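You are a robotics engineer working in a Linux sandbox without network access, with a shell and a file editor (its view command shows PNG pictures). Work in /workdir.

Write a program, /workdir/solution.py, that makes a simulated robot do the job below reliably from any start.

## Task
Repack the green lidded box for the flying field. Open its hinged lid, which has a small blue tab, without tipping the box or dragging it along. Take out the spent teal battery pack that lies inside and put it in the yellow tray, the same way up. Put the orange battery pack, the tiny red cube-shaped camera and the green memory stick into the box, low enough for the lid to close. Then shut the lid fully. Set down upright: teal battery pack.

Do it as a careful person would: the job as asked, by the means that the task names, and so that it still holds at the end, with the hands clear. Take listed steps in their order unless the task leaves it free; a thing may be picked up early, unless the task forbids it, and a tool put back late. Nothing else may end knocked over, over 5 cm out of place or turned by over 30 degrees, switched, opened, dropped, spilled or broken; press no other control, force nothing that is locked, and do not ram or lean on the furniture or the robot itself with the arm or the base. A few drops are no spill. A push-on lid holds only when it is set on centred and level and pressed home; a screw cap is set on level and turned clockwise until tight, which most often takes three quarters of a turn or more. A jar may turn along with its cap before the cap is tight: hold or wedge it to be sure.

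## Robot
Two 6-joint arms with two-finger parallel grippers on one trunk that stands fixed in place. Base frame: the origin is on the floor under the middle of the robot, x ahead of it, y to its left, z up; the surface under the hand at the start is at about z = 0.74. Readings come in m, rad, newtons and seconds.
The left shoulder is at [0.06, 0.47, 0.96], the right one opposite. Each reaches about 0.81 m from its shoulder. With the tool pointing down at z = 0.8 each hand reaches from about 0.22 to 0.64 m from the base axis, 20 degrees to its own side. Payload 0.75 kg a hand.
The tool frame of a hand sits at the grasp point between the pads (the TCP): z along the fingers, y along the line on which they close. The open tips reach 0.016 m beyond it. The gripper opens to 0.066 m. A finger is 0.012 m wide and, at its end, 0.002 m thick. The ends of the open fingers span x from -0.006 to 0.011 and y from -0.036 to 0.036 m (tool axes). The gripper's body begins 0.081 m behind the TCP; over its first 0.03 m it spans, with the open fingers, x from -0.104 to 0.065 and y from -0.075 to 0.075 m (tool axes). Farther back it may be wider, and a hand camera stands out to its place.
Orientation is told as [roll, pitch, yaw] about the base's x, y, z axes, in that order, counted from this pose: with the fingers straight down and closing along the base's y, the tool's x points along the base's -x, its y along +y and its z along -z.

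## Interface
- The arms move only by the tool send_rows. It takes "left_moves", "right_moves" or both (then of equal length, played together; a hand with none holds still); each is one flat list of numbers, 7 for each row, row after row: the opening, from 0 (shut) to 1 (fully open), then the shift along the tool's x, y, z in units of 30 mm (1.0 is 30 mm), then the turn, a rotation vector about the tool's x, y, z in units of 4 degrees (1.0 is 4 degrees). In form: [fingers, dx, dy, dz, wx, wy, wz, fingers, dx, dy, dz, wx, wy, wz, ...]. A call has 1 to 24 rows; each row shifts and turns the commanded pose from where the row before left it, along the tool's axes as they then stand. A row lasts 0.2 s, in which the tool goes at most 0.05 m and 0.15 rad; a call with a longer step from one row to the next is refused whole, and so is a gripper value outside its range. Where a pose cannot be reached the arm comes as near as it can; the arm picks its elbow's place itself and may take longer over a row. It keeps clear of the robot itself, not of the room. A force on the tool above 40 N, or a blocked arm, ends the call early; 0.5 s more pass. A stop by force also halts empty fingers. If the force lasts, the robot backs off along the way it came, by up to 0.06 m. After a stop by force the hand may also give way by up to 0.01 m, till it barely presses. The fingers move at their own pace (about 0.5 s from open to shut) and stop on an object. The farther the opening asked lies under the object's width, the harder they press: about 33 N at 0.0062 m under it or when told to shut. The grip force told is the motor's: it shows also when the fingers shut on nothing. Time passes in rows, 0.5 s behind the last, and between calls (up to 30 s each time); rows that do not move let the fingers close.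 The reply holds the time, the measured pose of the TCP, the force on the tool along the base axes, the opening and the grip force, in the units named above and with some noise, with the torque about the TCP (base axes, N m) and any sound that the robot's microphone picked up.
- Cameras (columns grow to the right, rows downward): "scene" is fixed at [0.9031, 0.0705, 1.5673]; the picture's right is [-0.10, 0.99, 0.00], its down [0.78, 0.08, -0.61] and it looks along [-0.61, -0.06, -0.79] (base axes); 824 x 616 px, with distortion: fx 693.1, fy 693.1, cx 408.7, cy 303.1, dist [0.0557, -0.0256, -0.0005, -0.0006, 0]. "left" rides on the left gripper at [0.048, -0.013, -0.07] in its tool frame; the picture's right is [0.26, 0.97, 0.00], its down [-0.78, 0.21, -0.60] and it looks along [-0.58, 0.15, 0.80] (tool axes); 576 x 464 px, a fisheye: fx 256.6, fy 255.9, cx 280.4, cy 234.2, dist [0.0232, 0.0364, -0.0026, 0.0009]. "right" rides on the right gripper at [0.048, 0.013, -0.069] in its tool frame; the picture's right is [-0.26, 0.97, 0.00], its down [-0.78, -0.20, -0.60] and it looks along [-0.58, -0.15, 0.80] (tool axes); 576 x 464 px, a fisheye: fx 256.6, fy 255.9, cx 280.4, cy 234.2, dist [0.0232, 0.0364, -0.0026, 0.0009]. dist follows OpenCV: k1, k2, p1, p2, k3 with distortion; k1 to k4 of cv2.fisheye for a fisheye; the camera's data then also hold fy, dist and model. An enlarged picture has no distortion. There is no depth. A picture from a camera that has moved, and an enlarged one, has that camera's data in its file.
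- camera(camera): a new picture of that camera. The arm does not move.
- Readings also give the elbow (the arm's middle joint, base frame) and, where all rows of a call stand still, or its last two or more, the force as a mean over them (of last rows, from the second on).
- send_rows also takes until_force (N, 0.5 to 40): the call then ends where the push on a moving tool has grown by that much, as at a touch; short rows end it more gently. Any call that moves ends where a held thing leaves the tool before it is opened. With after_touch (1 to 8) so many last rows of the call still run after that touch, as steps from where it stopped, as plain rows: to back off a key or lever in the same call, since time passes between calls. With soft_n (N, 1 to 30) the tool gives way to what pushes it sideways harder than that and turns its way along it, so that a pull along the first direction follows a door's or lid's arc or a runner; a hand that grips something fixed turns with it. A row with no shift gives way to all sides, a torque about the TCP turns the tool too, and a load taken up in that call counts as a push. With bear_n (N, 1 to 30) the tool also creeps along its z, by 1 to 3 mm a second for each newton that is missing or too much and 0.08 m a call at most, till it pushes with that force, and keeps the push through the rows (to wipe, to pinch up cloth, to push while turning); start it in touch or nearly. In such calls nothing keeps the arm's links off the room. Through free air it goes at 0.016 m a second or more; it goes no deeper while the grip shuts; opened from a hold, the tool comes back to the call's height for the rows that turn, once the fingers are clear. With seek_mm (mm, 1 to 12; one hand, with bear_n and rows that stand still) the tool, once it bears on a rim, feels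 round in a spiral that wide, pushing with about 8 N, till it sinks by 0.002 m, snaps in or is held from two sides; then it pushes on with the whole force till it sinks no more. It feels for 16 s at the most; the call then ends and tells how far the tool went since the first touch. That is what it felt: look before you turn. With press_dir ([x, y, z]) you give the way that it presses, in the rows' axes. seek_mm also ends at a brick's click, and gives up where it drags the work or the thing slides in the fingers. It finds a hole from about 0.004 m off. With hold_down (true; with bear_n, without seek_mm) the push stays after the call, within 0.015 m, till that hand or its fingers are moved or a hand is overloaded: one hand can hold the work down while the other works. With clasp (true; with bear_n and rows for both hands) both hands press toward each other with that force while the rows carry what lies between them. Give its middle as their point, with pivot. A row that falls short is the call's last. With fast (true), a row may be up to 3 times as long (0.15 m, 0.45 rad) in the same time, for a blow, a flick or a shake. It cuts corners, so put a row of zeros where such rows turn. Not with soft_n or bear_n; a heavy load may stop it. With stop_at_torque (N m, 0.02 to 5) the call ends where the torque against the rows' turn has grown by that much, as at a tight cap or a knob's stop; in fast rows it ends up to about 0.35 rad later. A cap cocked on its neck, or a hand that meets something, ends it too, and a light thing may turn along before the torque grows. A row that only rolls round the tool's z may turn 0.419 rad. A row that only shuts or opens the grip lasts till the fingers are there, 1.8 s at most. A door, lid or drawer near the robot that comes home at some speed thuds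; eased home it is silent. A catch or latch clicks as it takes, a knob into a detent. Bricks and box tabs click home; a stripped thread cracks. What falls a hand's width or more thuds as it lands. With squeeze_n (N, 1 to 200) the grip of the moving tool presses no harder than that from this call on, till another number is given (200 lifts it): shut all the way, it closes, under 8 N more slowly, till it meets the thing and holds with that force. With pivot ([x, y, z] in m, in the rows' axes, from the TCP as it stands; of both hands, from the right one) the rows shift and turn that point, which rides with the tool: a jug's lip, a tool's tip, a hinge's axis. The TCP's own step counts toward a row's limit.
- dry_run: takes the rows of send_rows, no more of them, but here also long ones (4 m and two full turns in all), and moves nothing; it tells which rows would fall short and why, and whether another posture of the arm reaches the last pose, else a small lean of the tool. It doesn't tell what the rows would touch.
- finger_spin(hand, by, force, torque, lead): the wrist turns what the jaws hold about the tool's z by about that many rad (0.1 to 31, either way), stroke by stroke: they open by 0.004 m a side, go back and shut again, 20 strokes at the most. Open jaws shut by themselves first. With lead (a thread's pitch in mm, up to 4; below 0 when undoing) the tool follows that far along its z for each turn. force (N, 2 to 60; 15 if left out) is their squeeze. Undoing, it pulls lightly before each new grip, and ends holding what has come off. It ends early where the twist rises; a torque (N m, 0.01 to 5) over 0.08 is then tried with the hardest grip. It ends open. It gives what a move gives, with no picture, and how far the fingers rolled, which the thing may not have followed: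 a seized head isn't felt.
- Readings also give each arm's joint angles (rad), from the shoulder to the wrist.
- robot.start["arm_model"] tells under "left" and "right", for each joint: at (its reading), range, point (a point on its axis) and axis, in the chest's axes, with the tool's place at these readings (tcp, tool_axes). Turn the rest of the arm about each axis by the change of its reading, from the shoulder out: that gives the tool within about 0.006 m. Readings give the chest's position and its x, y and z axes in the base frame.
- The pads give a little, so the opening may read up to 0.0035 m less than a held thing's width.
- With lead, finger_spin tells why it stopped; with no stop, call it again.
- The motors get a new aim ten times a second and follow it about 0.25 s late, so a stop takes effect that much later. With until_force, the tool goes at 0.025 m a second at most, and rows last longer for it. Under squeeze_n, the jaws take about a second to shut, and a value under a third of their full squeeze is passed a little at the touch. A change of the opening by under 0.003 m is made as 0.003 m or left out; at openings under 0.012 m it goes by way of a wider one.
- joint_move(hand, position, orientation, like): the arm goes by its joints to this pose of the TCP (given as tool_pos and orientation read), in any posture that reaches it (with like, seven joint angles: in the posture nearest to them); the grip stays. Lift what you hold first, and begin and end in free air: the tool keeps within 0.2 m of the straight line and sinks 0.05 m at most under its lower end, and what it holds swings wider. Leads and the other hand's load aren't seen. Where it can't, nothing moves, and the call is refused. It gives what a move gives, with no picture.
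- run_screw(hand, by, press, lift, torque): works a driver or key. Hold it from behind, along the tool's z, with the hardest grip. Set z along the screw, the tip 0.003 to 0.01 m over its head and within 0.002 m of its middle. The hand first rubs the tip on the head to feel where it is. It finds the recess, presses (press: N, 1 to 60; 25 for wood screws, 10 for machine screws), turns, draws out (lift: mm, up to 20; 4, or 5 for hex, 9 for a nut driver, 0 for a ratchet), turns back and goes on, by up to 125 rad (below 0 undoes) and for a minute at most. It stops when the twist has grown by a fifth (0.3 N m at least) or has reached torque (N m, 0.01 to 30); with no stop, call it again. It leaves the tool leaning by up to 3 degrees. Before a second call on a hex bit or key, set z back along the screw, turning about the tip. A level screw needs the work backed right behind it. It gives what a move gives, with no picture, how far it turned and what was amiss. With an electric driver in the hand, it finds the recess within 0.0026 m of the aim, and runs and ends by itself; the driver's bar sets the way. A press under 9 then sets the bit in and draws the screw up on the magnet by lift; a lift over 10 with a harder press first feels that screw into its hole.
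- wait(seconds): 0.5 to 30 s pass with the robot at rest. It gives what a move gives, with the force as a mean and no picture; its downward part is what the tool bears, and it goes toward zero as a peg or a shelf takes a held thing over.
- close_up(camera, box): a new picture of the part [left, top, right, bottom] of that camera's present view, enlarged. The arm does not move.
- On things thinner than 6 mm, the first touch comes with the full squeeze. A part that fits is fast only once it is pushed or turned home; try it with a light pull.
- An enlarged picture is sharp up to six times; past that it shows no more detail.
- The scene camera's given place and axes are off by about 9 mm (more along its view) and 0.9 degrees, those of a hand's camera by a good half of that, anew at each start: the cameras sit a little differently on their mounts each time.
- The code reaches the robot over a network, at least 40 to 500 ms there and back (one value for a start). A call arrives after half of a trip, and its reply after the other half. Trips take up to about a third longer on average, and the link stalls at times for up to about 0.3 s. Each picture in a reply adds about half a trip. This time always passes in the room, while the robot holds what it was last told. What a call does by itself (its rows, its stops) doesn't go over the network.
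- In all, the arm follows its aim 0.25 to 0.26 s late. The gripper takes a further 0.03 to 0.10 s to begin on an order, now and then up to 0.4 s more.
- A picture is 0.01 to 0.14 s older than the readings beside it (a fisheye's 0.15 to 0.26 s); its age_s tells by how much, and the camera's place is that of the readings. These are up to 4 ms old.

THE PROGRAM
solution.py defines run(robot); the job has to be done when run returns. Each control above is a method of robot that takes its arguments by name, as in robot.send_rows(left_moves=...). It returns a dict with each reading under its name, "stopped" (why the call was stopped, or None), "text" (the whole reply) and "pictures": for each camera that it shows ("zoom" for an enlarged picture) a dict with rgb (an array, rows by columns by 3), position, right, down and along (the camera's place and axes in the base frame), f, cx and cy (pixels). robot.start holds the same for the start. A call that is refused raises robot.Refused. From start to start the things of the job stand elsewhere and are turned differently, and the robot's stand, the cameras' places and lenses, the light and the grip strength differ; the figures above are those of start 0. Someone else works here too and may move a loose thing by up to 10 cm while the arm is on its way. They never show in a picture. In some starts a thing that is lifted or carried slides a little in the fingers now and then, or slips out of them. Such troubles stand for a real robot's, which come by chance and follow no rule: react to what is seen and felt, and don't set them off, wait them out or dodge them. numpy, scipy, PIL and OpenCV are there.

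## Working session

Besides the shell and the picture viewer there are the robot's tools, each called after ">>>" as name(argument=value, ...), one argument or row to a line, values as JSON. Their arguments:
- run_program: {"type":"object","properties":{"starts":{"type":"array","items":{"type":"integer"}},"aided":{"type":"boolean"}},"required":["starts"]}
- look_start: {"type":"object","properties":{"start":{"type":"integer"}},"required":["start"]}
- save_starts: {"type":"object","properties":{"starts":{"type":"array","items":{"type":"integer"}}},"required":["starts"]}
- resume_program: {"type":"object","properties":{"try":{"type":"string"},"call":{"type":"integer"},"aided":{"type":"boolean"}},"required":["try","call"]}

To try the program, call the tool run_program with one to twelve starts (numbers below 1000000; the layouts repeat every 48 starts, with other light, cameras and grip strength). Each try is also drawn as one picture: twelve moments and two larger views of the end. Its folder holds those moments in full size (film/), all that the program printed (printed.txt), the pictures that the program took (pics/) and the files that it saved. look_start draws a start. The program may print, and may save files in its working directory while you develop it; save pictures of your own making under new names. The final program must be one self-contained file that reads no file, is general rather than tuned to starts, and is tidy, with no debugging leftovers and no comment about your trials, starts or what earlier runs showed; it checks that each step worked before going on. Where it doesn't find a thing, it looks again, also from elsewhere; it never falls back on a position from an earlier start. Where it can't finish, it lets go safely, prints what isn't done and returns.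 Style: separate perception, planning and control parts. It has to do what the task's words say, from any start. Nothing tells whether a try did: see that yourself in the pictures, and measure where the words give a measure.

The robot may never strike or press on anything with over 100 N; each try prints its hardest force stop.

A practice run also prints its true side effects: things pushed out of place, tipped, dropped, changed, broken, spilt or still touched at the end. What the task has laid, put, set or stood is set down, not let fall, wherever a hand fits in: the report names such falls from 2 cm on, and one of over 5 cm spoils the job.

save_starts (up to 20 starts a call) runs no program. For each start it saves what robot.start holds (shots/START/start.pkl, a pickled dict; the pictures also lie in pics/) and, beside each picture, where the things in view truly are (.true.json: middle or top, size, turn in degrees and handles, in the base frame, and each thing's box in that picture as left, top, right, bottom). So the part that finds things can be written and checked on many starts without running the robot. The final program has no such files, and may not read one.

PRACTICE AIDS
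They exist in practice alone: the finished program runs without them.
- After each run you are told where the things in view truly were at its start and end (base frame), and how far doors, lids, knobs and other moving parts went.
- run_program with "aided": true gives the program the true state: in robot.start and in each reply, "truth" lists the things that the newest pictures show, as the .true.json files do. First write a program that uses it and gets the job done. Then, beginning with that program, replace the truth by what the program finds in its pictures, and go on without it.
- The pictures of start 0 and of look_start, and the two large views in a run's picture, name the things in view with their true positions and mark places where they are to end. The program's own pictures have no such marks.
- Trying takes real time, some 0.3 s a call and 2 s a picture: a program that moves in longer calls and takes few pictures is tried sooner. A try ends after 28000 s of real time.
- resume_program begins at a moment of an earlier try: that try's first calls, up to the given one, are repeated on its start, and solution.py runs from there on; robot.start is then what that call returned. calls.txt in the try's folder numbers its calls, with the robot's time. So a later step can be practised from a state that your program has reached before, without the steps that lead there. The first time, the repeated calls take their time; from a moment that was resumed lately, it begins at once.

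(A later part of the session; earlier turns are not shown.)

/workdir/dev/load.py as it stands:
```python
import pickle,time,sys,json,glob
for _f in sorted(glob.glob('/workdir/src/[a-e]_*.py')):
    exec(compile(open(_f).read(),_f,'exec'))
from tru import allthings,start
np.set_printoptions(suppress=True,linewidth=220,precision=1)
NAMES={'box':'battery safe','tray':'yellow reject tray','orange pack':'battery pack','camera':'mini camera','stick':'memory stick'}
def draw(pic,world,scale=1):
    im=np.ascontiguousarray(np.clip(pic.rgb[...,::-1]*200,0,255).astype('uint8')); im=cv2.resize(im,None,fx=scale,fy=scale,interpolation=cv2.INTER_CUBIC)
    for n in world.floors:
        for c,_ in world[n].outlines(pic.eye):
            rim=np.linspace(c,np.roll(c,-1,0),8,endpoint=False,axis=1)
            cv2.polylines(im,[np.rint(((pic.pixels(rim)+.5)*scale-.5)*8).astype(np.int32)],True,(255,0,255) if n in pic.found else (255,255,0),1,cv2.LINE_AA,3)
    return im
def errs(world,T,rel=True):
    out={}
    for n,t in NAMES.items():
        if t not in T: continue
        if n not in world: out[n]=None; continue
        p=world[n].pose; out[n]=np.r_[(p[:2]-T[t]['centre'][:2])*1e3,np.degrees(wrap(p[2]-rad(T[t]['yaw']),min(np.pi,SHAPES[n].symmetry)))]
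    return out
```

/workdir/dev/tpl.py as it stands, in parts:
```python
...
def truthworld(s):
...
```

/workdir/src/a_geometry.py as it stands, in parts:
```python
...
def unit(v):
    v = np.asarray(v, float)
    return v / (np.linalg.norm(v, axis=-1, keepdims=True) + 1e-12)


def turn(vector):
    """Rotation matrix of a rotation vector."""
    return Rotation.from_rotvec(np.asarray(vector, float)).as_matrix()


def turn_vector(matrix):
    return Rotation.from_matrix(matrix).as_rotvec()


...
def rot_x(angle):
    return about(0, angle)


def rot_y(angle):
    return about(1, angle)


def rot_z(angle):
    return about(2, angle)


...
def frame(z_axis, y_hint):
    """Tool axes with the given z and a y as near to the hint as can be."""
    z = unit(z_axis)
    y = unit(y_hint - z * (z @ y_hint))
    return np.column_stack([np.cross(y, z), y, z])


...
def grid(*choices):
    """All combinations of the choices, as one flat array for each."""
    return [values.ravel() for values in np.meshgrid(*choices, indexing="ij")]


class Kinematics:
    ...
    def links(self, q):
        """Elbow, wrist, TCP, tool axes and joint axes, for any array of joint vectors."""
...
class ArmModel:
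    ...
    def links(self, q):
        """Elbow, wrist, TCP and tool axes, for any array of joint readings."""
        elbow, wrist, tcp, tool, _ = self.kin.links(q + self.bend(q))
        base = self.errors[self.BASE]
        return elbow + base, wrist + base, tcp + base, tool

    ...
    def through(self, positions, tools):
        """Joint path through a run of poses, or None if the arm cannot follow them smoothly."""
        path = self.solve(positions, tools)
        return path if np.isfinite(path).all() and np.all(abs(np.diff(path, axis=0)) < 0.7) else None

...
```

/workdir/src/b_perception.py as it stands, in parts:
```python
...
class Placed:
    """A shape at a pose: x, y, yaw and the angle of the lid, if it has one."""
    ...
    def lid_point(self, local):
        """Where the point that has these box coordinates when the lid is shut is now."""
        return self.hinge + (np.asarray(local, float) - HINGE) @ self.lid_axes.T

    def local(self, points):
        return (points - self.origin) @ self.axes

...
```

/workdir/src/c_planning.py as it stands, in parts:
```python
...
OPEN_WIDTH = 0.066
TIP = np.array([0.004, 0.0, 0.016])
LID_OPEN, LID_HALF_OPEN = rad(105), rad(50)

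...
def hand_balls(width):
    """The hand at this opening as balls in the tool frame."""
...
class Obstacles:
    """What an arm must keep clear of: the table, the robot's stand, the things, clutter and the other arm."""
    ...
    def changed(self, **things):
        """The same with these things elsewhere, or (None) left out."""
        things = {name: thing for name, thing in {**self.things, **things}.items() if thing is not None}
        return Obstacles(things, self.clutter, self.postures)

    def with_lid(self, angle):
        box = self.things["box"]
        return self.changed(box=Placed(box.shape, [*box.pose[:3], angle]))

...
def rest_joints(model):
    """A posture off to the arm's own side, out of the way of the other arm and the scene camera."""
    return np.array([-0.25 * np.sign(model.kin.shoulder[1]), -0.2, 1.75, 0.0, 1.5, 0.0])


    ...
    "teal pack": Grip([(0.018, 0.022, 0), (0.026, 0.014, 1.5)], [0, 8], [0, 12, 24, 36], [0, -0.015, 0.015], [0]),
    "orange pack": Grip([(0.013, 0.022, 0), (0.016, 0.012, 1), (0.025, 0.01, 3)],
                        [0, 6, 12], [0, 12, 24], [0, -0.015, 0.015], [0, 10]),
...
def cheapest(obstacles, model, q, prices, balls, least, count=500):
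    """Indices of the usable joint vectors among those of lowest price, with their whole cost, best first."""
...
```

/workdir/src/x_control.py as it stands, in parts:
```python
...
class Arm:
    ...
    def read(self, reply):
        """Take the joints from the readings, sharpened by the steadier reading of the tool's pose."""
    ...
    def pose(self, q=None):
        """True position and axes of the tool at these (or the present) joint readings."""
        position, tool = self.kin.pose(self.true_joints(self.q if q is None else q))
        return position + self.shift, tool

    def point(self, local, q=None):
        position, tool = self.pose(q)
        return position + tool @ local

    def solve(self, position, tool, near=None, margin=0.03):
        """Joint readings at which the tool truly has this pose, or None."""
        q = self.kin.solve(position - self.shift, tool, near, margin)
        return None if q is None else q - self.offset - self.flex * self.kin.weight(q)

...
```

View /workdir/start0/pics/000_scene.png

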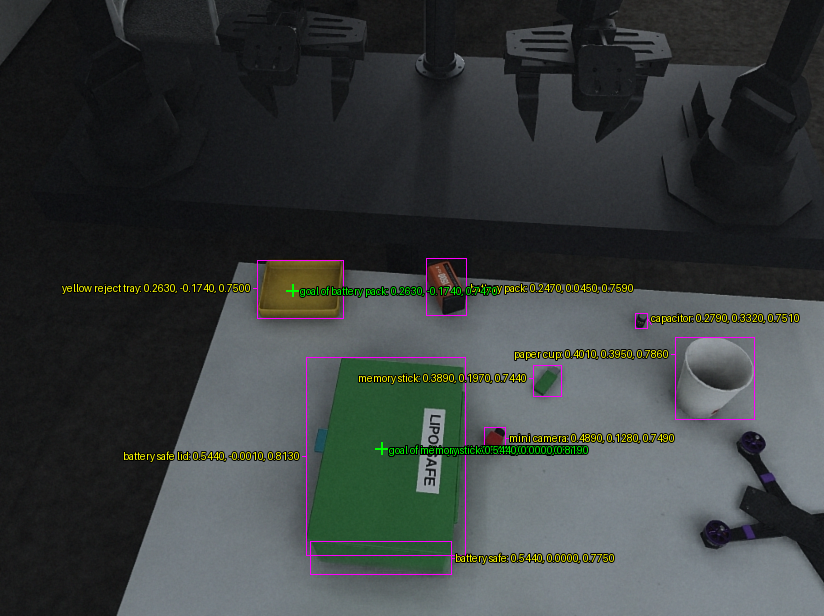

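```bash
cd /workdir && for r in 024 025 026 027; do echo == $r; cat runs/${r}*/printed.txt | cut -c1-230 | head -40; done; cat solution.py
```

```text
== 024
squeezed B [-46.9 -82.9  65.1] lag 3.1 A [ -3.8 -84.9  46.5] lag 3.6 [ -5.4 -19.6  -7. ] tq-0.19 L [-34.6  79.   59.3] (-0.0, 0)
up B [-51.6 -83.1  63.6] lag -0.4 A [ -8.7 -85.   44.4] lag -0.4 [ 14.3 -12.  -10.5] tq-0.23 L [-34.2  78.7  60.2] (-0.0, 0)
up B [-52.1 -83.   64.1] lag -1.8 A [ -9.3 -84.8  44.9] lag -1.9 [ 14.  -12.2  -9.8] tq-0.12 L [-33.8  78.7  60.5] (-0.0, 0)
up B [-52.4 -83.3  66.2] lag -1.7 A [ -9.5 -85.1  47.1] lag -1.7 [ 16.9 -11.8 -11.8] tq-0.15 L [-33.4  78.5  61.3] (-0.0, 0)
up B [-52.8 -83.3  66.9] lag -3.0 A [ -9.9 -85.2  47.6] lag -3.2 [ 11.3 -14.1 -10.5] tq-0.19 L [-33.3  78.5  61.8] (-0.0, 0)
up B [-52.4 -83.5  68.9] lag -3.0 A [ -9.5 -85.4  49.7] lag -3.1 [ 13.2 -12.6 -11. ] tq-0.19 L [-33.   78.6  62.2] (-0.0, 0)
up B [-53.1 -83.2  69.6] lag -4.2 A [-10.3 -85.1  50.3] lag -4.5 [ 18.6  -9.9 -12.8] tq-0.17 L [-32.9  78.3  62.7] (0.1, 0)
up B [-53.1 -83.2  70.1] lag -5.7 A [-10.3 -85.2  50.8] lag -5.9 [ 14.1 -11.4 -13.2] tq-0.24 L [-32.6  78.1  63.1] (0.1, 0)
down B [-52.1 -83.3  69.2] lag -0.9 A [ -9.2 -85.1  50.2] lag -0.7 [  8.5 -22.    7.2] tq0.14 L [-32.   77.9  64. ] (0.1, 0)
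down B [-52.4 -82.9  69.3] lag -0.8 A [ -9.6 -84.9  50.1] lag -0.8 [  9.1 -24.1   8.7] tq0.27 L [-31.8  77.6  64.3] (0.1, 0)
roll B [-52.4 -83.5  69.6] lag -0.5 A [ -8.9 -85.4  51.9] lag -0.2 [ 17.5 -20.3  -5. ] tq0.16 L [-31.5  77.4  65.1] (0.1, 0)
roll B [-51.3 -83.4  69.7] lag -0.3 A [ -7.3 -85.7  53.3] lag 0.1 [ 17.9 -20.   -6.1] tq0.20 L [-31.3  77.5  65.8] (0.1, 0)
roll B [-51.3 -83.5  69.6] lag -0.4 A [ -7.  -85.4  54. ] lag -0.3 [ 18.1 -20.8  -3.9] tq0.23 L [-31.   77.5  66.3] (0.1, 0)
roll B [-49.4 -83.4  69.6] lag -0.4 A [ -4.6 -85.5  55.4] lag -0.0 [ 17.4 -20.7  -2.7] tq0.20 L [-30.7  77.4  67. ] (0.1, 0)
roll B [-49.9 -83.6  69.5] lag -0.4 A [ -4.9 -85.8  56.1] lag -0.5 [ 17.1 -21.3  -3.1] tq0.22 L [-30.5  77.3  67.3] (0.1, 0)
roll B [-47.8 -83.8  69.7] lag -0.2 A [ -2.4 -86.3  57.7] lag -0.1 [ 17.7 -19.2  -4.3] tq0.24 L [-30.6  77.1  67.7] (0.0, 0)
roll B [-49.6 -83.6  69.5] lag -0.5 A [ -3.9 -85.8  58.7] lag -0.2 [ 16.9 -21.2  -4.4] tq0.26 L [-30.5  76.8  68.1] (0.0, 0)
roll B [-48.5 -83.7  69.6] lag -0.3 A [ -2.6 -86.   60. ] lag -0.2 [ 18.2 -20.7  -3.9] tq0.19 L [-30.6  76.7  68.2] (0.0, 0)
roll B [-48.  -83.7  69.4] lag -0.4 A [ -2.  -86.4  60.5] lag -0.7 [ 16.  -21.7  -2.4] tq0.45 L [-30.7  76.7  68.2] (0.1, 0)
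roll B [-48.2 -84.   69.3] lag -0.6 A [ -2.  -87.   61.1] lag -1.4 [ 16.4 -22.2  -2.8] tq0.69 L [-30.8  76.7  68.3] (0.1, 0)
roll B [-48.1 -83.9  69.3] lag -0.6 A [ -1.8 -87.5  61.8] lag -1.9 [ 14.7 -21.6  -3. ] tq0.80 L [-30.9  76.7  68.4] (0.1, 0)
roll B [-47.2 -84.2  69.4] lag -0.4 A [ -0.8 -87.8  63.1] lag -1.8 [ 15.5 -21.8  -4.7] tq0.82 L [-31.2  76.7  68.5] (0.4, 0)
roll B [-46.9 -84.3  69.6] lag -0.2 A [ -0.3 -87.8  65. ] lag -1.0 [ 10.4 -25.4  -2.1] tq0.48 L [-31.1  76.6  68.6] (1.1, 0)
roll B [-47.3 -84.3  69.3] lag -0.5 A [ -0.4 -86.9  66.8] lag -0.5 [ 15.5 -22.7  -3.5] tq0.35 L [-31.4  76.5  69.2] (3.1, 0)
free B [-49.4 -84.3  69.3] lag -0.5 A [ -2.5 -86.6  66.9] lag -0.4 [13.8  4.8 -9.5] tq-0.14 L [-31.7  77.6  67.9] (2.6, 0)
free R [-49.4 -84.3  69.3] [13.8  4.8 -9.5] w45.9 g0 L [-31.7  77.6  67.9] [-4.8  5.9 11.5] box [ 0. -2.  0.] 0.0 0 lid 2.6
out R [ -50.4 -115.6   67.4] [ 13.8   5.8 -10.6] w46.1 g0 L [-37.   80.2  54.3] [-7.2  6.7  2.7] box [ 0. -2.  0.] 0.0 0 lid 2.6
== 025
['stopped', 'text', 't', 'left_tool_pos', 'left_orientation', 'left_wrist_force', 'left_torque', 'left_width', 'left_grip_force', 'left_joint angles', 'left_elbow', 'right_tool_pos', 'right_orientation', 'right_wrist_force', 'righ
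under R [  0.7 -82.9  70.2] [2.8 1.9 1.5] w0.0 g21 L [-99.4 296.  290.5] [ 3.8 -2.6 -3.9] box [0. 7. 0.] 0.0 0 lid 2.6
in R [  2.5 -73.3  88.9] [-13.6  -7.7   3.4] w0.0 g21 L [-99.3 296.3 291.2] [ 0.4 -0.7 -5.2] box [ 1. 16.  0.] 1.0 0 lid 7.5
20 (21.0, 0, [0.511, -0.033, 0.775]) 21.1 [13.7  4.8 -8.6]
10 (13.7, 0, [0.511, -0.033, 0.775]) 13.6 [-11.8  -3.8   3.4]
45 (43.3, 0, [0.511, -0.033, 0.775]) 43.6 [14.3  5.8 -8.1]
35 (43.6, 0, [0.511, -0.032, 0.775]) 43.6 [-10.3  -4.3   2.5]
70 (66.3, 0, [0.511, -0.032, 0.775]) 66.5 [-9.1 -8.3  3.5]
60 (66.6, 0, [0.511, -0.032, 0.775]) 66.6 [12.4  7.9 -5.5]
85 (80.4, 0, [0.511, -0.032, 0.775]) 80.8 [-7.9 -9.3  3. ]
75 (80.9, 0, [0.511, -0.032, 0.775]) 80.9 [12.3 10.1 -6.4]
92 (86.5, 0, [0.511, -0.032, 0.775]) 86.8 [-8.6 -9.9  4.1]
82 (86.8, 0, [0.511, -0.032, 0.775]) 86.8 [11.3 10.3 -7.3]
100 (94.4, 0, [0.511, -0.032, 0.775]) 94.7 [ -8.1 -10.4   3.8]
90 (94.7, 0, [0.511, -0.032, 0.775]) 94.7 [11.8 11.4 -6.8]
108 (103.1, 0, [0.511, -0.032, 0.775]) 103.4 [ -7.7 -12.3   3.3]
98 (103.4, 0, [0.511, -0.032, 0.775]) 103.4 [11.  11.6 -7.3]
113 (108.3, 0, [0.511, -0.032, 0.775]) 108.6 [-10.7 -11.3   3.3]
Traceback (most recent call last):
  File "solution.py", line 20, in run
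    R=ori(1,10,1,az=60); to(r,b+[-.03,-.06,.2],R); robot.camera(camera='right'); t=robot.camera(camera='scene')['truth']
                         ~~^^^^^^^^^^^^^^^^^^^^^^
  File "<string>", line 19, in to
AssertionError: ('no line', 'right')
== 026
Traceback (most recent call last):
  File "solution.py", line 5, in run
    R=ori(1,15,1,az=50); to(r,b+[-.03,-.05,.17],R,jump=True,opening=.066); robot.camera(camera='right'); t=robot.camera(camera='scene')['truth']
                         ~~^^^^^^^^^^^^^^^^^^^^^^^^^^^^^^^^^^^^^^^^^^^^^^
  File "<string>", line 18, in to
AssertionError: ('unreachable', 'right')
== 027
{'name': 'battery safe lid', 'centre': [0.51, 0.07, 0.89], 'handles': [[0.51, 0.091, 0.974]], 'moves': 'turns', 'axis': [-1.0, -0.01, 0.0], 'pivot': [0.51, 0.049, 0.811], 'now': 103.4, 'shut_open': [0.0, 115.0]}
{'name': 'battery pack', 'centre': [0.511, -0.033, 0.766], 'size': [0.074, 0.035, 0.044], 'yaw': 1.0, 'tilt': 0, 'foot_top_z': [0.744, 0.788]}
{'name': 'battery pack', 'centre': [0.319, -0.105, 0.759], 'size': [0.074, 0.035, 0.038], 'yaw': -105.0, 'tilt': 0, 'foot_top_z': [0.74, 0.778]}
{'name': 'battery safe', 'centre': [0.511, -0.032, 0.775], 'size': [0.24, 0.16, 0.07], 'yaw': 1.0, 'tilt': 0, 'foot_top_z': [0.74, 0.81]}
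import sys; sys.path.insert(0,"/workdir/dev")
exec(open('/workdir/dev/ex.py').read())
def run(robot):
    b,g,st,to=setup(robot); r,l=g.right,g.left; T={t['name']:t for t in robot.start['truth']}; log=[]
    for n in ('battery pack','memory stick','mini camera'):
        c=np.array(T[n]['centre']); a=r if n!='mini camera' else l
        R=rot_z(np.arctan2(*(c-a.kin.shoulder)[1::-1]))@DOWN
        to(a,c+[0,0,.10],R,jump=True); p=robot.camera(camera=a.side)['pictures'][a.side]
        from lib import Cam
        P,Rt=a.pose(); P0,R0=a.kin.pose(a.q); u=Cam(p).proj(P0+R0@Rt.T@(c-P))[0]; h=55 if n=='battery pack' else 40
        robot.close_up(camera=a.side,box=[int(u[0]-h*1.24),int(u[1]-h),int(u[0]+h*1.24),int(u[1]+h)])
        if n=='memory stick': to(r,[.35,-.3,1.0],DOWN,jump=True)
```

```bash
cd /workdir && git init -q 2>/dev/null; mv src/x_control.py dev/x_control.py; sed -i 's/^LID_OPEN, LID_HALF_OPEN = rad(105), rad(50)/LID_AJAR, LID_HALF_OPEN, LID_OPEN = rad(1.3), rad(58), rad(105)/' src/c_planning.py && cat >> src/c_planning.py <<'EOF'


class Brace:
    """A hand set against a long wall of the box: the tool's point that touches, and its pose in the box's frame."""

    def __init__(self, model, opening, tip, point, tool, price):
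        self.model, self.opening, self.price = model, opening, price
        self.tip, self.point, self.tool = np.array(tip), np.array(point), tool
        self.inward, self.end = -np.sign(point[1]) * Y, np.sign(point[0])

    def joints(self, box, gap=0.0, rise=0.0, roll=0.0):
        """The joints with the hand off the wall, higher, or rolled so that the finger nearer the tab rises."""
        tool = box.axes @ rot_y(self.end * roll) @ self.tool
        return self.model.solve(box.point(self.point - gap * self.inward + rise * Z) - tool @ self.tip, tool)

    def approach(self, box):
        return np.array([self.joints(box, gap, rise) for gap, rise in ((0.06, 0.06), (0.025, 0.0), (0.004, 0.0))])


PRY_ROLL = rad(24)


def catch_braces(obstacles, models):
    """The hands' places for undoing the catch, and their cost. The front hand has one fingertip just under the
    seam of the lid and the other lower, under the tab; the rear hand pushes against it."""
    box, others = obstacles.things["box"], obstacles.changed(box=None)
    front, rear = sorted(models, key=lambda model: box.local(model.kin.shoulder)[1])
    end = np.sign(box.local(front.kin.shoulder)[0])
    fronts, rears = [], []
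    for tilt, opening in zip(*grid([40, 45, 50, 55, 60], [0.046, 0.038])):
        tool = rot_z(end * rad(3)) @ rot_y(-end * rad(17)) @ rot_x(rad(tilt)) @ rot_z(rad(-90)) @ DOWN
        fronts.append(Brace(front, opening, [0.009, end * (opening / 2 + 0.001), 0.016],
                            [end * (opening + 0.006), -BOX_HALF[1], 0.062], tool,
                            ((tilt - 51) / 8) ** 2 + (0.046 - opening) / 0.008))
    for tilt, flip, roll in zip(*grid([30, 36, 42, 50, 58], [0, 180], [0, 12, 24])):
        opening = OPEN_WIDTH if roll == 0 else 0.046
        tool = rot_y(end * rad(roll)) @ rot_x(rad(-tilt)) @ rot_z(rad(flip - 90)) @ DOWN
        rears.append(Brace(rear, opening, [0.009 if flip else -0.001, 0.0, 0.016],
                           [end * 0.04, BOX_HALF[1], 0.06 - opening / 2 * np.sin(rad(roll))], tool,
                           ((tilt - 42) / 9) ** 2 + (roll / 9) ** 2 + flip / 360))

    def cost(brace):
        path = [*brace.approach(box), brace.joints(box, -0.004)]
        if brace.model is front:
            path.append(brace.joints(box, -0.004, 0.008, PRY_ROLL))
        return brace.price + others.cost(brace.model, path, hand_balls(brace.opening)).max()

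    front, rear = min(fronts, key=cost), min(rears, key=cost)
    return front, rear, cost(front) + cost(rear)


class Stroke:
    """A path on which shut fingertips lead the lid: its first and last poses are clear of the lid."""

    def __init__(self, model, path, cost):
        self.model, self.path, self.cost = model, path, cost


def lid_stroke(obstacles, models, angles, tracks, facing, spread):
    """The best stroke through these angles of the lid. Each track gives the fingertips' place at each angle, in
    the coordinates of the shut box, and a price. The fingers point within `spread` of `facing` (same axes)."""
    box = obstacles.things["box"]
    lids = [Placed(box.shape, [*box.pose[:3], angle]) for angle in angles]
    scenes = [obstacles.with_lid(max(angle, 0.0)) for angle in angles]
    heading, tilt, spin = grid(rad(np.arange(0, 360, 15)), rad([8, 20, 32, 44, 52, 60, 70, 80, 90]), rad([0, 90, 180, 270]))
    tools = rot_z(heading) @ rot_y(tilt) @ rot_z(spin) @ DOWN
    balls = hand_balls(0.0)
    balls = balls[balls[:, 2] < -0.015]

    def ends(model, point, index):
        askew = np.arccos(np.clip(tools[:, :, 2] @ lids[index].lid_axes @ unit(facing), -1, 1))
        q = model.solve(lids[index].lid_point(point) - tools @ TIP, tools)
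        chosen, cost = cheapest(scenes[index], model, q, np.where(askew < spread, 2 * (askew / spread) ** 2, np.inf),
                                balls, 0.004, count=150)
        return tools[chosen[:80]], q[chosen[:80]], cost[:80]

    def stroke(model, track, first, last):
        shares = np.linspace(0, 1, len(angles))[:, None]
        axes = turn(shares * turn_vector(last @ first.T)) @ first
        tips = np.array([lid.lid_point(point) for lid, point in zip(lids, track)])
        off = [0.035 * unit(-axes[i, :, 2] - np.sign(facing[2]) * lids[i].lid_axes[:, 2]) for i in (0, -1)]
        tips, axes = np.vstack([tips[0] + off[0], tips, tips[-1] + off[1]]), axes[[0, *range(len(axes)), -1]]
        path = model.through(tips - axes @ TIP, axes)
        if path is None:
            return Stroke(model, None, np.inf)
        costs = [scene.cost(model, q, balls)[0] for scene, q in zip([scenes[0], *scenes, scenes[-1]], path)]
        return Stroke(model, path, max(costs))

    options = []
    for model in models:
        for track, price in tracks:
            (firsts, q0, cost0), (lasts, q1, cost1) = ends(model, track[0], 0), ends(model, track[-1], -1)
            swing = np.arccos(np.clip((np.einsum("aij,bij->ab", firsts, lasts) - 1) / 2, -1, 1))
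            cost = price + cost0[:, None] + cost1 + 2 * swing ** 2 + 0.2 * ((q0[:, None] - q1) ** 2).sum(2)
            for a, b in zip(*np.unravel_index(np.argsort(cost, None)[:8], cost.shape)):
                options.append((cost[a, b], model, track, firsts[a], lasts[b]))
    best = Stroke(None, None, np.inf)
    for cost, *option in sorted(options, key=lambda option: option[0])[:40]:
        if cost + 0.5 < best.cost:
            found = stroke(*option)
            found.cost += cost
            best = min(best, found, key=lambda stroke: stroke.cost)
    return best


def lifting_stroke(obstacles, models):
    """From under the tab to half open."""
    angles = np.linspace(obstacles.things["box"].pose[3] - rad(10), LID_HALF_OPEN, 18)
    radius = np.interp(angles, rad([3, 35]), [0.167, 0.148])
    tracks = [(HINGE + np.c_[0 * radius, -radius, 0 * radius - 0.004], 0.0)]
    return lid_stroke(obstacles, models, angles, tracks, [0, 1, 0.3], rad(68))


def pushing_stroke(obstacles, models, target):
    """From the lid's present angle to the target, on its inner face to open it or on its outer face to shut it."""
    box = obstacles.things["box"]
    way = np.sign(target - box.pose[3])
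    angles = np.linspace(box.pose[3], target, int(abs(target - box.pose[3]) / rad(5)) + 2)
    end = np.sign(box.local(models[0].kin.shoulder)[0])
    tracks = [(np.tile(HINGE + [end * along, -radius, 0.0015 - 0.004 * way], (len(angles), 1)),
               (along / 0.09) ** 2 + (0.148 - radius) / 0.01)
              for along, radius in zip(*grid([0.0, 0.05, 0.1], [0.148, 0.12] if target else [0.148]))]
    return lid_stroke(obstacles, models, angles, tracks, way * Z, rad(68 if target else 55))
EOF
cat > dev/tlid.py <<'EOF'
from tpl import *
for s in [int(a) for a in sys.argv[1:]] or range(48):
    M,th,cl=truthworld(s); t0=time.time(); ms=list(M.values())
    ob=Obstacles(th,cl,{m:rest_joints(m) for m in ms}); b=th['box']
    f,r,c=catch_braces(ob,ms)
    sp=lambda m,q:np.linalg.norm(m.links(q)[...,1,:] if 0 else m.links(q)[1]-m.kin.shoulder,axis=-1).max()*1e3
    tl=lambda R:np.degrees(np.arccos(-R[2,2]))
    out='%d (%.2f %.2f) catch %.1f F t%.0f w%.0f sp%.0f R t%.0f w%.0f e%d sp%.0f'%(s,*b.pose[:2],c,tl(f.tool),f.opening*1e3,sp(f.model,f.joints(b)),tl(r.tool),r.opening*1e3,r.tip[0]>0,sp(r.model,r.joints(b)))
    def d(k): return ' | none' if k.path is None else ' | %s %.1f x%.0f t%.0f>%.0f sp%.0f'%(k.model.side[0],k.cost,b.local(k.model.pose(k.path[1])[0]+k.model.pose(k.path[1])[1]@TIP)[0]*1e3,tl(k.model.pose(k.path[0])[1]),tl(k.model.pose(k.path[-1])[1]),sp(k.model,k.path))
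    out+=d(lifting_stroke(ob.with_lid(rad(2.6)),[f.model]))+d(pushing_stroke(ob.with_lid(LID_HALF_OPEN),ms,LID_OPEN))
    ob=ob.changed(**{'orange pack':None,'camera':None,'stick':None})
    out+=d(pushing_stroke(ob.with_lid(LID_OPEN),ms,LID_HALF_OPEN))+d(pushing_stroke(ob.with_lid(LID_HALF_OPEN),ms,0))
    print(out,'%.0fs'%(time.time()-t0),flush=True)
EOF
cd dev && export OMP_NUM_THREADS=1 && (python tlid.py $(seq 0 23) > /tmp/l1.txt 2>&1 & python tlid.py $(seq 24 47) > /tmp/l2.txt 2>&1; wait; cat /tmp/l1.txt /tmp/l2.txt)
```

```text
0 (0.54 0.00) catch 0.0 F t52 w46 sp532 R t42 w66 e0 sp507 | r 2.2 x0 t70>70 sp556 | r 1.9 x-50 t80>70 sp553 | l 0.5 x0 t80>70 sp551 | l 1.9 x-50 t44>44 sp555 0s
1 (0.46 0.09) catch 0.6 F t47 w46 sp515 R t42 w66 e0 sp393 | r 2.5 x0 t70>70 sp540 | r 3.0 x-100 t80>70 sp562 | l 0.4 x-0 t80>70 sp442 | l 0.9 x-0 t32>20 sp550 0s
2 (0.51 0.01) catch 0.0 F t52 w46 sp506 R t42 w66 e0 sp472 | r 2.2 x0 t70>70 sp532 | r 1.7 x-50 t90>80 sp557 | l 0.5 x0 t80>70 sp520 | l 1.5 x-50 t44>32 sp555 0s
3 (0.38 -0.05) catch 0.0 F t52 w46 sp363 R t42 w66 e0 sp407 | none | r 1.4 x0 t90>80 sp505 | l 0.7 x0 t80>70 sp495 | l 1.2 x0 t44>32 sp556 0s
4 (0.52 0.00) catch 0.0 F t52 w46 sp514 R t42 w66 e0 sp489 | r 2.2 x0 t70>70 sp538 | r 1.6 x-50 t90>80 sp558 | l 0.5 x0 t80>70 sp538 | l 1.8 x-50 t52>44 sp545 0s
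5 (0.51 -0.10) catch 0.0 F t52 w46 sp467 R t42 w66 e0 sp535 | r 2.1 x0 t70>70 sp484 | r 1.0 x0 t90>80 sp536 | l 0.9 x0 t80>70 sp544 | r 3.0 x-50 t32>8 sp574 1s
6 (0.49 0.00) catch 0.0 F t52 w46 sp488 R t42 w66 e0 sp465 | r 2.3 x0 t70>70 sp514 | r 1.6 x-0 t80>70 sp553 | l 0.6 x0 t80>70 sp513 | l 1.5 x-50 t44>32 sp553 0s
7 (0.50 0.00) catch 0.6 F t47 w46 sp499 R t42 w66 e0 sp467 | r 2.5 x0 t70>70 sp538 | r 1.6 x-0 t80>70 sp552 | l 0.6 x0 t80>70 sp515 | l 1.5 x-50 t44>32 sp555 0s
8 (0.54 -0.05) catch 2.4 F t52 w46 sp513 R t42 w66 e0 sp532 | r 4.7 x-0 t60>70 sp535 | r 1.3 x0 t80>70 sp552 | l 0.8 x0 t80>70 sp540 | l 3.0 x-100 t44>44 sp559 0s
9 (0.46 0.08) catch 0.0 F t52 w46 sp500 R t42 w66 e0 sp396 | r 2.5 x0 t70>70 sp537 | r 3.0 x-50 t80>80 sp575 | l 0.5 x-0 t80>70 sp445 | l 0.9 x0 t32>20 sp554 0s
10 (0.56 -0.05) catch 0.0 F t52 w46 sp530 R t42 w66 e0 sp548 | r 2.1 x0 t70>70 sp550 | r 1.4 x-50 t90>80 sp557 | l 0.7 x-0 t80>70 sp551 | l 3.7 x-100 t44>44 sp571 0s
11 (0.54 -0.05) catch 0.0 F t52 w46 sp510 R t42 w66 e0 sp530 | r 2.9 x0 t60>70 sp532 | r 1.3 x0 t80>70 sp549 | l 0.8 x0 t80>70 sp537 | l 2.9 x-100 t44>44 sp557 0s
12 (0.51 -0.02) catch 0.0 F t52 w46 sp493 R t42 w66 e0 sp488 | r 2.2 x0 t70>70 sp517 | r 1.4 x0 t80>70 sp551 | l 0.6 x0 t80>70 sp536 | l 1.9 x-50 t52>44 sp549 0s
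13 (0.51 -0.05) catch 0.2 F t52 w46 sp482 R t42 w66 e0 sp504 | r 3.7 x0 t60>70 sp527 | r 1.1 x0 t90>80 sp556 | l 0.6 x0 t80>70 sp551 | l 2.3 x-50 t44>44 sp559 0s
14 (0.46 -0.02) catch 0.0 F t52 w46 sp448 R t42 w66 e0 sp446 | r 2.4 x0 t70>70 sp474 | r 1.4 x-0 t90>80 sp539 | l 0.7 x-0 t80>70 sp494 | l 1.4 x-50 t44>32 sp547 0s
15 (0.43 -0.05) catch 0.6 F t47 w46 sp414 R t42 w66 e0 sp441 | r 2.6 x0 t70>70 sp459 | r 1.1 x-0 t90>80 sp542 | l 0.7 x0 t80>70 sp528 | l 1.5 x-50 t44>32 sp555 1s
16 (0.58 -0.05) catch 0.8 F t47 w46 sp552 R t42 w66 e0 sp561 | none | r 1.6 x-50 t80>70 sp543 | l 1.1 x0 t80>70 sp564 | l 4.9 x-100 t44>44 sp580 0s
17 (0.61 -0.05) catch 9.3 F t57 w46 sp566 R t42 w66 e0 sp586 | r 3.8 x0 t70>70 sp545 | r 2.0 x-50 t80>80 sp553 | l 1.0 x-50 t80>70 sp550 | l 5.6 x-100 t52>52 sp570 0s
18 (0.51 0.09) catch 0.1 F t52 w46 sp548 R t42 w66 e0 sp437 | r 5.1 x0 t52>70 sp551 | l 4.7 x-100 t90>80 sp585 | l 0.4 x0 t80>70 sp486 | l 1.1 x-0 t44>32 sp556 1s
19 (0.50 -0.05) catch 0.0 F t52 w46 sp475 R t42 w66 e0 sp500 | r 2.2 x0 t70>70 sp497 | r 1.1 x0 t90>80 sp551 | l 0.7 x0 t80>70 sp547 | l 2.4 x-50 t44>44 sp565 0s
20 (0.49 -0.10) catch 0.6 F t47 w46 sp451 R t42 w66 e0 sp518 | none | r 0.9 x0 t90>80 sp558 | l 0.9 x0 t70>70 sp559 | r 2.7 x-50 t20>8 sp570 0s
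21 (0.52 -0.05) catch 0.0 F t52 w46 sp490 R t42 w66 e0 sp512 | r 2.1 x0 t70>70 sp511 | r 1.4 x0 t80>80 sp562 | l 0.7 x0 t80>70 sp555 | l 2.7 x-50 t44>44 sp566 0s
22 (0.51 0.02) catch 0.0 F t52 w46 sp510 R t42 w66 e0 sp468 | r 2.3 x0 t70>70 sp536 | r 1.8 x-50 t90>80 sp561 | l 0.5 x0 t80>70 sp517 | l 1.4 x-50 t44>32 sp549 0s
23 (0.57 0.00) catch 0.7 F t47 w46 sp561 R t42 w66 e0 sp528 | r 5.2 x0 t52>70 sp556 | r 2.2 x-50 t80>70 sp565 | l 0.7 x0 t80>70 sp533 | l 2.2 x-50 t44>44 sp558 0s
24 (0.58 -0.10) catch 2.0 F t52 w46 sp536 R t50 w66 e0 sp581 | r 2.1 x0 t70>70 sp550 | r 1.2 x0 t80>70 sp554 | l 1.2 x-50 t80>70 sp558 | r 4.7 x-100 t32>8 sp583 1s
25 (0.60 -0.05) catch 2.0 F t47 w46 sp570 R t42 w66 e0 sp577 | r 4.9 x0 t60>70 sp538 | r 1.6 x-50 t80>70 sp554 | l 1.1 x-50 t80>70 sp542 | l 5.5 x-100 t44>44 sp583 0s
26 (0.52 -0.05) catch 0.0 F t52 w46 sp494 R t42 w66 e0 sp516 | r 2.5 x0 t70>70 sp549 | r 1.5 x0 t80>80 sp566 | l 0.7 x-0 t80>70 sp559 | l 2.9 x-50 t44>44 sp568 0s
27 (0.55 0.00) catch 0.6 F t47 w46 sp543 R t42 w66 e0 sp510 | r 4.5 x0 t60>70 sp561 | r 1.9 x-50 t80>70 sp551 | l 0.5 x-0 t80>70 sp554 | l 2.0 x-50 t44>44 sp557 0s
28 (0.59 -0.10) catch 3.2 F t47 w46 sp554 R t43 w46 e0 sp575 | none | r 1.4 x0 t90>80 sp557 | l 1.7 x-50 t80>70 sp567 | r 4.7 x-100 t44>8 sp579 0s
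29 (0.51 -0.05) catch 0.0 F t52 w46 sp482 R t42 w66 e0 sp505 | r 3.5 x0 t60>70 sp505 | r 1.1 x0 t90>80 sp555 | l 0.6 x0 t80>70 sp550 | l 2.4 x-50 t44>44 sp561 0s
30 (0.51 0.05) catch 0.6 F t47 w46 sp532 R t42 w66 e0 sp456 | none | r 2.3 x-50 t70>70 sp561 | l 0.5 x0 t80>70 sp505 | l 1.3 x-50 t44>32 sp548 0s
31 (0.55 -0.10) catch 0.4 F t52 w46 sp503 R t42 w66 e0 sp565 | r 2.1 x0 t70>70 sp519 | r 1.1 x0 t80>80 sp560 | l 1.3 x-50 t80>70 sp537 | r 3.6 x-100 t32>8 sp568 1s
32 (0.51 -0.10) catch 0.0 F t52 w46 sp468 R t42 w66 e0 sp534 | none | r 1.0 x0 t90>80 sp537 | l 0.9 x0 t80>70 sp544 | r 3.0 x-50 t32>8 sp575 1s
33 (0.46 -0.04) catch 0.0 F t52 w46 sp441 R t42 w66 e0 sp456 | none | r 1.2 x-0 t80>70 sp538 | l 0.8 x0 t80>70 sp503 | l 1.7 x-50 t44>32 sp560 0s
34 (0.47 -0.05) catch 0.6 F t47 w46 sp449 R t42 w66 e0 sp470 | r 2.5 x0 t70>70 sp495 | r 1.3 x-0 t90>80 sp524 | l 0.6 x-0 t70>70 sp512 | l 1.9 x-50 t44>44 sp546 0s
35 (0.52 0.00) catch 0.0 F t52 w46 sp507 R t42 w66 e0 sp484 | r 2.2 x0 t70>70 sp532 | r 1.6 x-50 t90>80 sp555 | l 0.5 x-0 t80>70 sp532 | l 2.1 x-50 t44>32 sp568 0s
36 (0.46 0.08) catch 0.6 F t47 w46 sp508 R t42 w66 e0 sp397 | r 2.5 x0 t70>70 sp535 | r 2.8 x-50 t80>80 sp572 | l 0.5 x-0 t80>70 sp446 | l 1.0 x-0 t32>20 sp556 0s
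37 (0.60 -0.05) catch 1.8 F t57 w46 sp563 R t42 w66 e0 sp583 | r 3.8 x0 t70>70 sp542 | r 1.7 x-50 t80>70 sp560 | l 1.0 x-50 t80>70 sp548 | l 6.3 x-100 t44>44 sp584 0s
38 (0.46 -0.06) catch 0.0 F t52 w46 sp431 R t42 w66 e0 sp473 | r 2.3 x0 t70>70 sp453 | r 1.0 x-0 t90>80 sp556 | l 0.6 x-0 t70>70 sp519 | l 1.9 x-50 t44>44 sp549 0s
39 (0.51 0.09) catch 0.0 F t52 w46 sp543 R t42 w66 e0 sp440 | r 2.9 x0 t70>80 sp566 | r 4.2 x-100 t80>80 sp578 | l 0.4 x0 t80>70 sp489 | l 1.1 x0 t44>32 sp540 1s
40 (0.41 -0.16) catch 0.0 F t52 w46 sp357 R t42 w66 e0 sp513 | r 2.3 x-0 t70>70 sp370 | r 0.8 x-0 t90>80 sp465 | l 0.8 x-0 t70>70 sp551 | r 1.4 x0 t20>8 sp560 1s
41 (0.54 -0.05) catch 2.9 F t43 w38 sp527 R t42 w66 e0 sp527 | r 3.8 x0 t60>70 sp530 | r 1.3 x0 t80>70 sp551 | l 0.8 x0 t80>70 sp535 | l 2.8 x-100 t44>44 sp555 0s
42 (0.46 -0.09) catch 0.0 F t52 w46 sp422 R t42 w66 e0 sp490 | r 2.2 x-0 t70>70 sp442 | r 0.9 x0 t90>80 sp546 | l 0.7 x0 t70>70 sp536 | r 2.5 x-50 t20>8 sp568 1s
43 (0.42 -0.10) catch 0.0 F t52 w46 sp382 R t42 w66 e0 sp471 | r 2.3 x0 t70>70 sp402 | r 1.0 x0 t90>80 sp507 | l 0.7 x0 t70>70 sp515 | r 2.4 x-50 t20>8 sp574 1s
44 (0.51 -0.18) catch 9.9 F t52 w46 sp454 R t50 w66 e0 sp577 | r 2.1 x0 t70>70 sp466 | r 0.7 x0 t90>80 sp544 | l 2.2 x-50 t70>70 sp568 | r 2.1 x0 t32>8 sp571 0s
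45 (0.46 -0.04) catch 0.6 F t47 w46 sp447 R t42 w66 e0 sp459 | none | r 1.2 x-0 t80>70 sp535 | l 0.8 x-0 t80>70 sp506 | l 1.9 x-50 t44>32 sp564 0s
46 (0.55 -0.05) catch 0.0 F t52 w46 sp522 R t42 w66 e0 sp541 | r 2.1 x0 t70>70 sp542 | r 1.4 x-50 t90>80 sp551 | l 0.7 x0 t80>70 sp548 | l 3.3 x-100 t44>44 sp565 0s
47 (0.46 -0.08) catch 0.6 F t47 w46 sp433 R t42 w66 e0 sp483 | none | r 0.9 x-0 t90>80 sp548 | l 0.7 x0 t70>70 sp529 | l 2.2 x-50 t44>44 sp563 1s
```

```bash
cd /workdir/dev && export OMP_NUM_THREADS=1 && cat > t.py <<'EOF'
from tpl import *
for s in [3,16,20,28,30,32,33,45,47]:
    M,th,cl=truthworld(s); ms=list(M.values()); m=M['right']
    ob=Obstacles(th,cl,{m:rest_joints(m) for m in ms}).with_lid(rad(2.6)); b=ob.things['box']
    print(s,{n:(b.local(t.origin)[:2]*1e3).round() for n,t in th.items() if n!='box' and b.local(t.origin)[1]<0})
    oc=Obstacles.cost
    def cost(self,model,path,balls,least=0.001):
        c=oc(self,model,path,balls,least)
        if np.ndim(path)==1: log.append(c[0])
        return c
    Obstacles.cost=cost; log=[]
    k=lifting_stroke(ob,[m]); Obstacles.cost=oc
    print(len(log),np.array(log).reshape(-1,20)[:2])
EOF
python t.py
```

```text
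3 {'tray': array([-110., -203.]), 'orange pack': array([-164.,  -32.])}
160 [[inf 0.  0.  0.  0.  0.  0.  0.  0.  0.1 0.4 1.  1.7 1.3 0.9 0.5 0.2 0.1 0.1 0. ]
 [inf 0.  0.  0.  0.  0.  0.1 0.1 0.1 0.1 0.3 0.6 1.2 1.  0.8 0.5 0.3 0.2 0.2 0.1]]
16 {'tray': array([ -55., -218.]), 'orange pack': array([-217., -162.]), 'stick': array([-278.,  -44.])}
160 [[inf 0.1 0.  0.  0.  0.  0.  0.  0.  0.  0.2 0.6 1.  0.8 0.7 0.5 0.3 0.2 0.2 0. ]
 [inf 0.2 0.  0.  0.  0.  0.  0.  0.1 0.4 0.9 1.7 2.9 2.6 2.1 1.5 0.9 0.4 0.1 0. ]]
20 {'tray': array([ -60., -207.]), 'orange pack': array([-210.,  -30.])}
80 [[inf 0.1 0.  0.  0.  0.  0.  0.  0.  0.  0.2 0.6 1.  0.8 0.7 0.5 0.2 0.1 0.  0. ]
 [inf 0.1 0.  0.  0.  0.  0.  0.  0.  0.  0.2 0.8 1.6 1.3 0.9 0.8 0.7 0.5 0.3 0. ]]
28 {'tray': array([ -65., -204.])}
160 [[inf 0.1 0.  0.  0.  0.  0.  0.  0.  0.  0.2 0.6 1.  0.9 0.7 0.5 0.3 0.1 0.1 0. ]
 [inf 0.1 0.  0.  0.  0.  0.  0.  0.  0.  0.1 0.3 0.8 0.6 0.3 0.1 0.  0.  0.  0. ]]
30 {'tray': array([ -64., -251.]), 'orange pack': array([-185.,  -22.])}
60 [[inf 0.1 0.  0.  0.  0.  0.  0.  0.  0.  0.2 0.6 1.  0.8 0.7 0.5 0.2 0.1 0.  0. ]
 [inf 0.1 0.  0.  0.  0.  0.  0.  0.  0.  0.2 0.8 1.6 1.3 0.9 0.8 0.7 0.6 0.5 0. ]]
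32 {'tray': array([ -38., -181.]), 'orange pack': array([-169., -162.])}
160 [[inf 0.1 0.  0.  0.  0.  0.  0.  0.  0.  0.2 0.6 1.  0.8 0.7 0.5 0.2 0.1 0.  0. ]
 [inf 0.1 0.  0.  0.  0.  0.  0.  0.  0.  0.2 0.8 1.6 1.3 0.9 0.8 0.7 0.5 0.3 0. ]]
33 {'tray': array([ -20., -153.]), 'orange pack': array([-211.,  -22.])}
160 [[inf 0.1 0.  0.  0.  0.  0.  0.  0.  0.  0.2 0.6 1.  0.9 0.7 0.5 0.2 0.1 0.  0. ]
 [inf 0.1 0.  0.  0.  0.  0.  0.  0.  0.  0.2 0.8 1.6 1.3 0.9 0.8 0.7 0.5 0.3 0. ]]
45 {'tray': array([ -41., -220.]), 'orange pack': array([-213.,   -1.])}
120 [[inf 0.1 0.  0.  0.  0.  0.  0.  0.  0.  0.2 0.6 1.  0.9 0.7 0.5 0.2 0.1 0.  0. ]
 [inf 0.1 0.  0.  0.  0.  0.  0.  0.  0.  0.2 0.8 1.6 1.3 0.9 0.8 0.7 0.5 0.3 0. ]]
47 {'tray': array([ -41., -204.]), 'orange pack': array([-203.,  -45.])}
160 [[inf 0.1 0.  0.  0.  0.  0.  0.  0.  0.  0.2 0.6 1.3 1.1 0.7 0.4 0.1 0.  0.  0. ]
 [inf 0.1 0.  0.  0.  0.  0.  0.  0.  0.  0.2 0.6 1.  0.8 0.7 0.5 0.2 0.1 0.  0. ]]
```

```bash
cd /workdir && python - <<'EOF'
s=open('src/c_planning.py').read()
a=s.index('    def ends(model, point, index):'); b=s.index('    options = []\n    for model in models:\n        for track, price in tracks:')
s=s[:a]+'''    def clear_of(lid, point, axes):
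        away = unit(-axes[..., 2] - 0.3 * np.sign(facing[2]) * lid.lid_axes[:, 2])
        return lid.lid_point(point) + 0.035 * away - axes @ TIP

    def ends(model, point, index):
        askew = np.arccos(np.clip(tools[:, :, 2] @ lids[index].lid_axes @ unit(facing), -1, 1))
        q = model.solve(lids[index].lid_point(point) - tools @ TIP, tools)
        price = np.where(askew < spread, 2 * (askew / spread) ** 2, np.inf)
        chosen, cost = (values[:80] for values in cheapest(scenes[index], model, q, price, balls, 0.004, count=150))
        off = model.solve(clear_of(lids[index], point, tools[chosen]), tools[chosen])
        return tools[chosen], q[chosen], cost + scenes[index].cost(model, off, balls)

    def stroke(model, track, first, last):
        axes = turn(np.linspace(0, 1, len(angles))[:, None] * turn_vector(last @ first.T)) @ first
        positions = np.array([lid.lid_point(point) for lid, point in zip(lids, track)]) - axes @ TIP
        path = model.through(np.vstack([clear_of(lids[0], track[0], first), positions, clear_of(lids[-1], track[-1], last)]),
                             np.array([first, *axes, last]))
        if path is None:
            return Stroke(model, None, np.inf)
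        return Stroke(model, path, max(scene.cost(model, q, balls)[0] for scene, q in zip(scenes, path[1:])))

'''+s[b:]
open('src/c_planning.py','w').write(s)
EOF
cd dev && export OMP_NUM_THREADS=1 && (python tlid.py $(seq 0 23) > /tmp/l1.txt 2>&1 & python tlid.py $(seq 24 47) > /tmp/l2.txt 2>&1; wait; cat /tmp/l1.txt /tmp/l2.txt | awk -F'|' '{split($1,a," "); split($2,b," "); if (b[2]>3.5 || $0~/none/) print a[1], $2, "|", $3}')
```

```text
17  r 3.9 x0 t70>70 sp545  |  r 1.9 x-50 t80>70 sp562 
25  r 4.3 x0 t60>70 sp560  |  r 1.6 x-50 t80>70 sp554 
37  r 3.9 x0 t70>70 sp542  |  r 1.8 x-50 t80>70 sp560 
```

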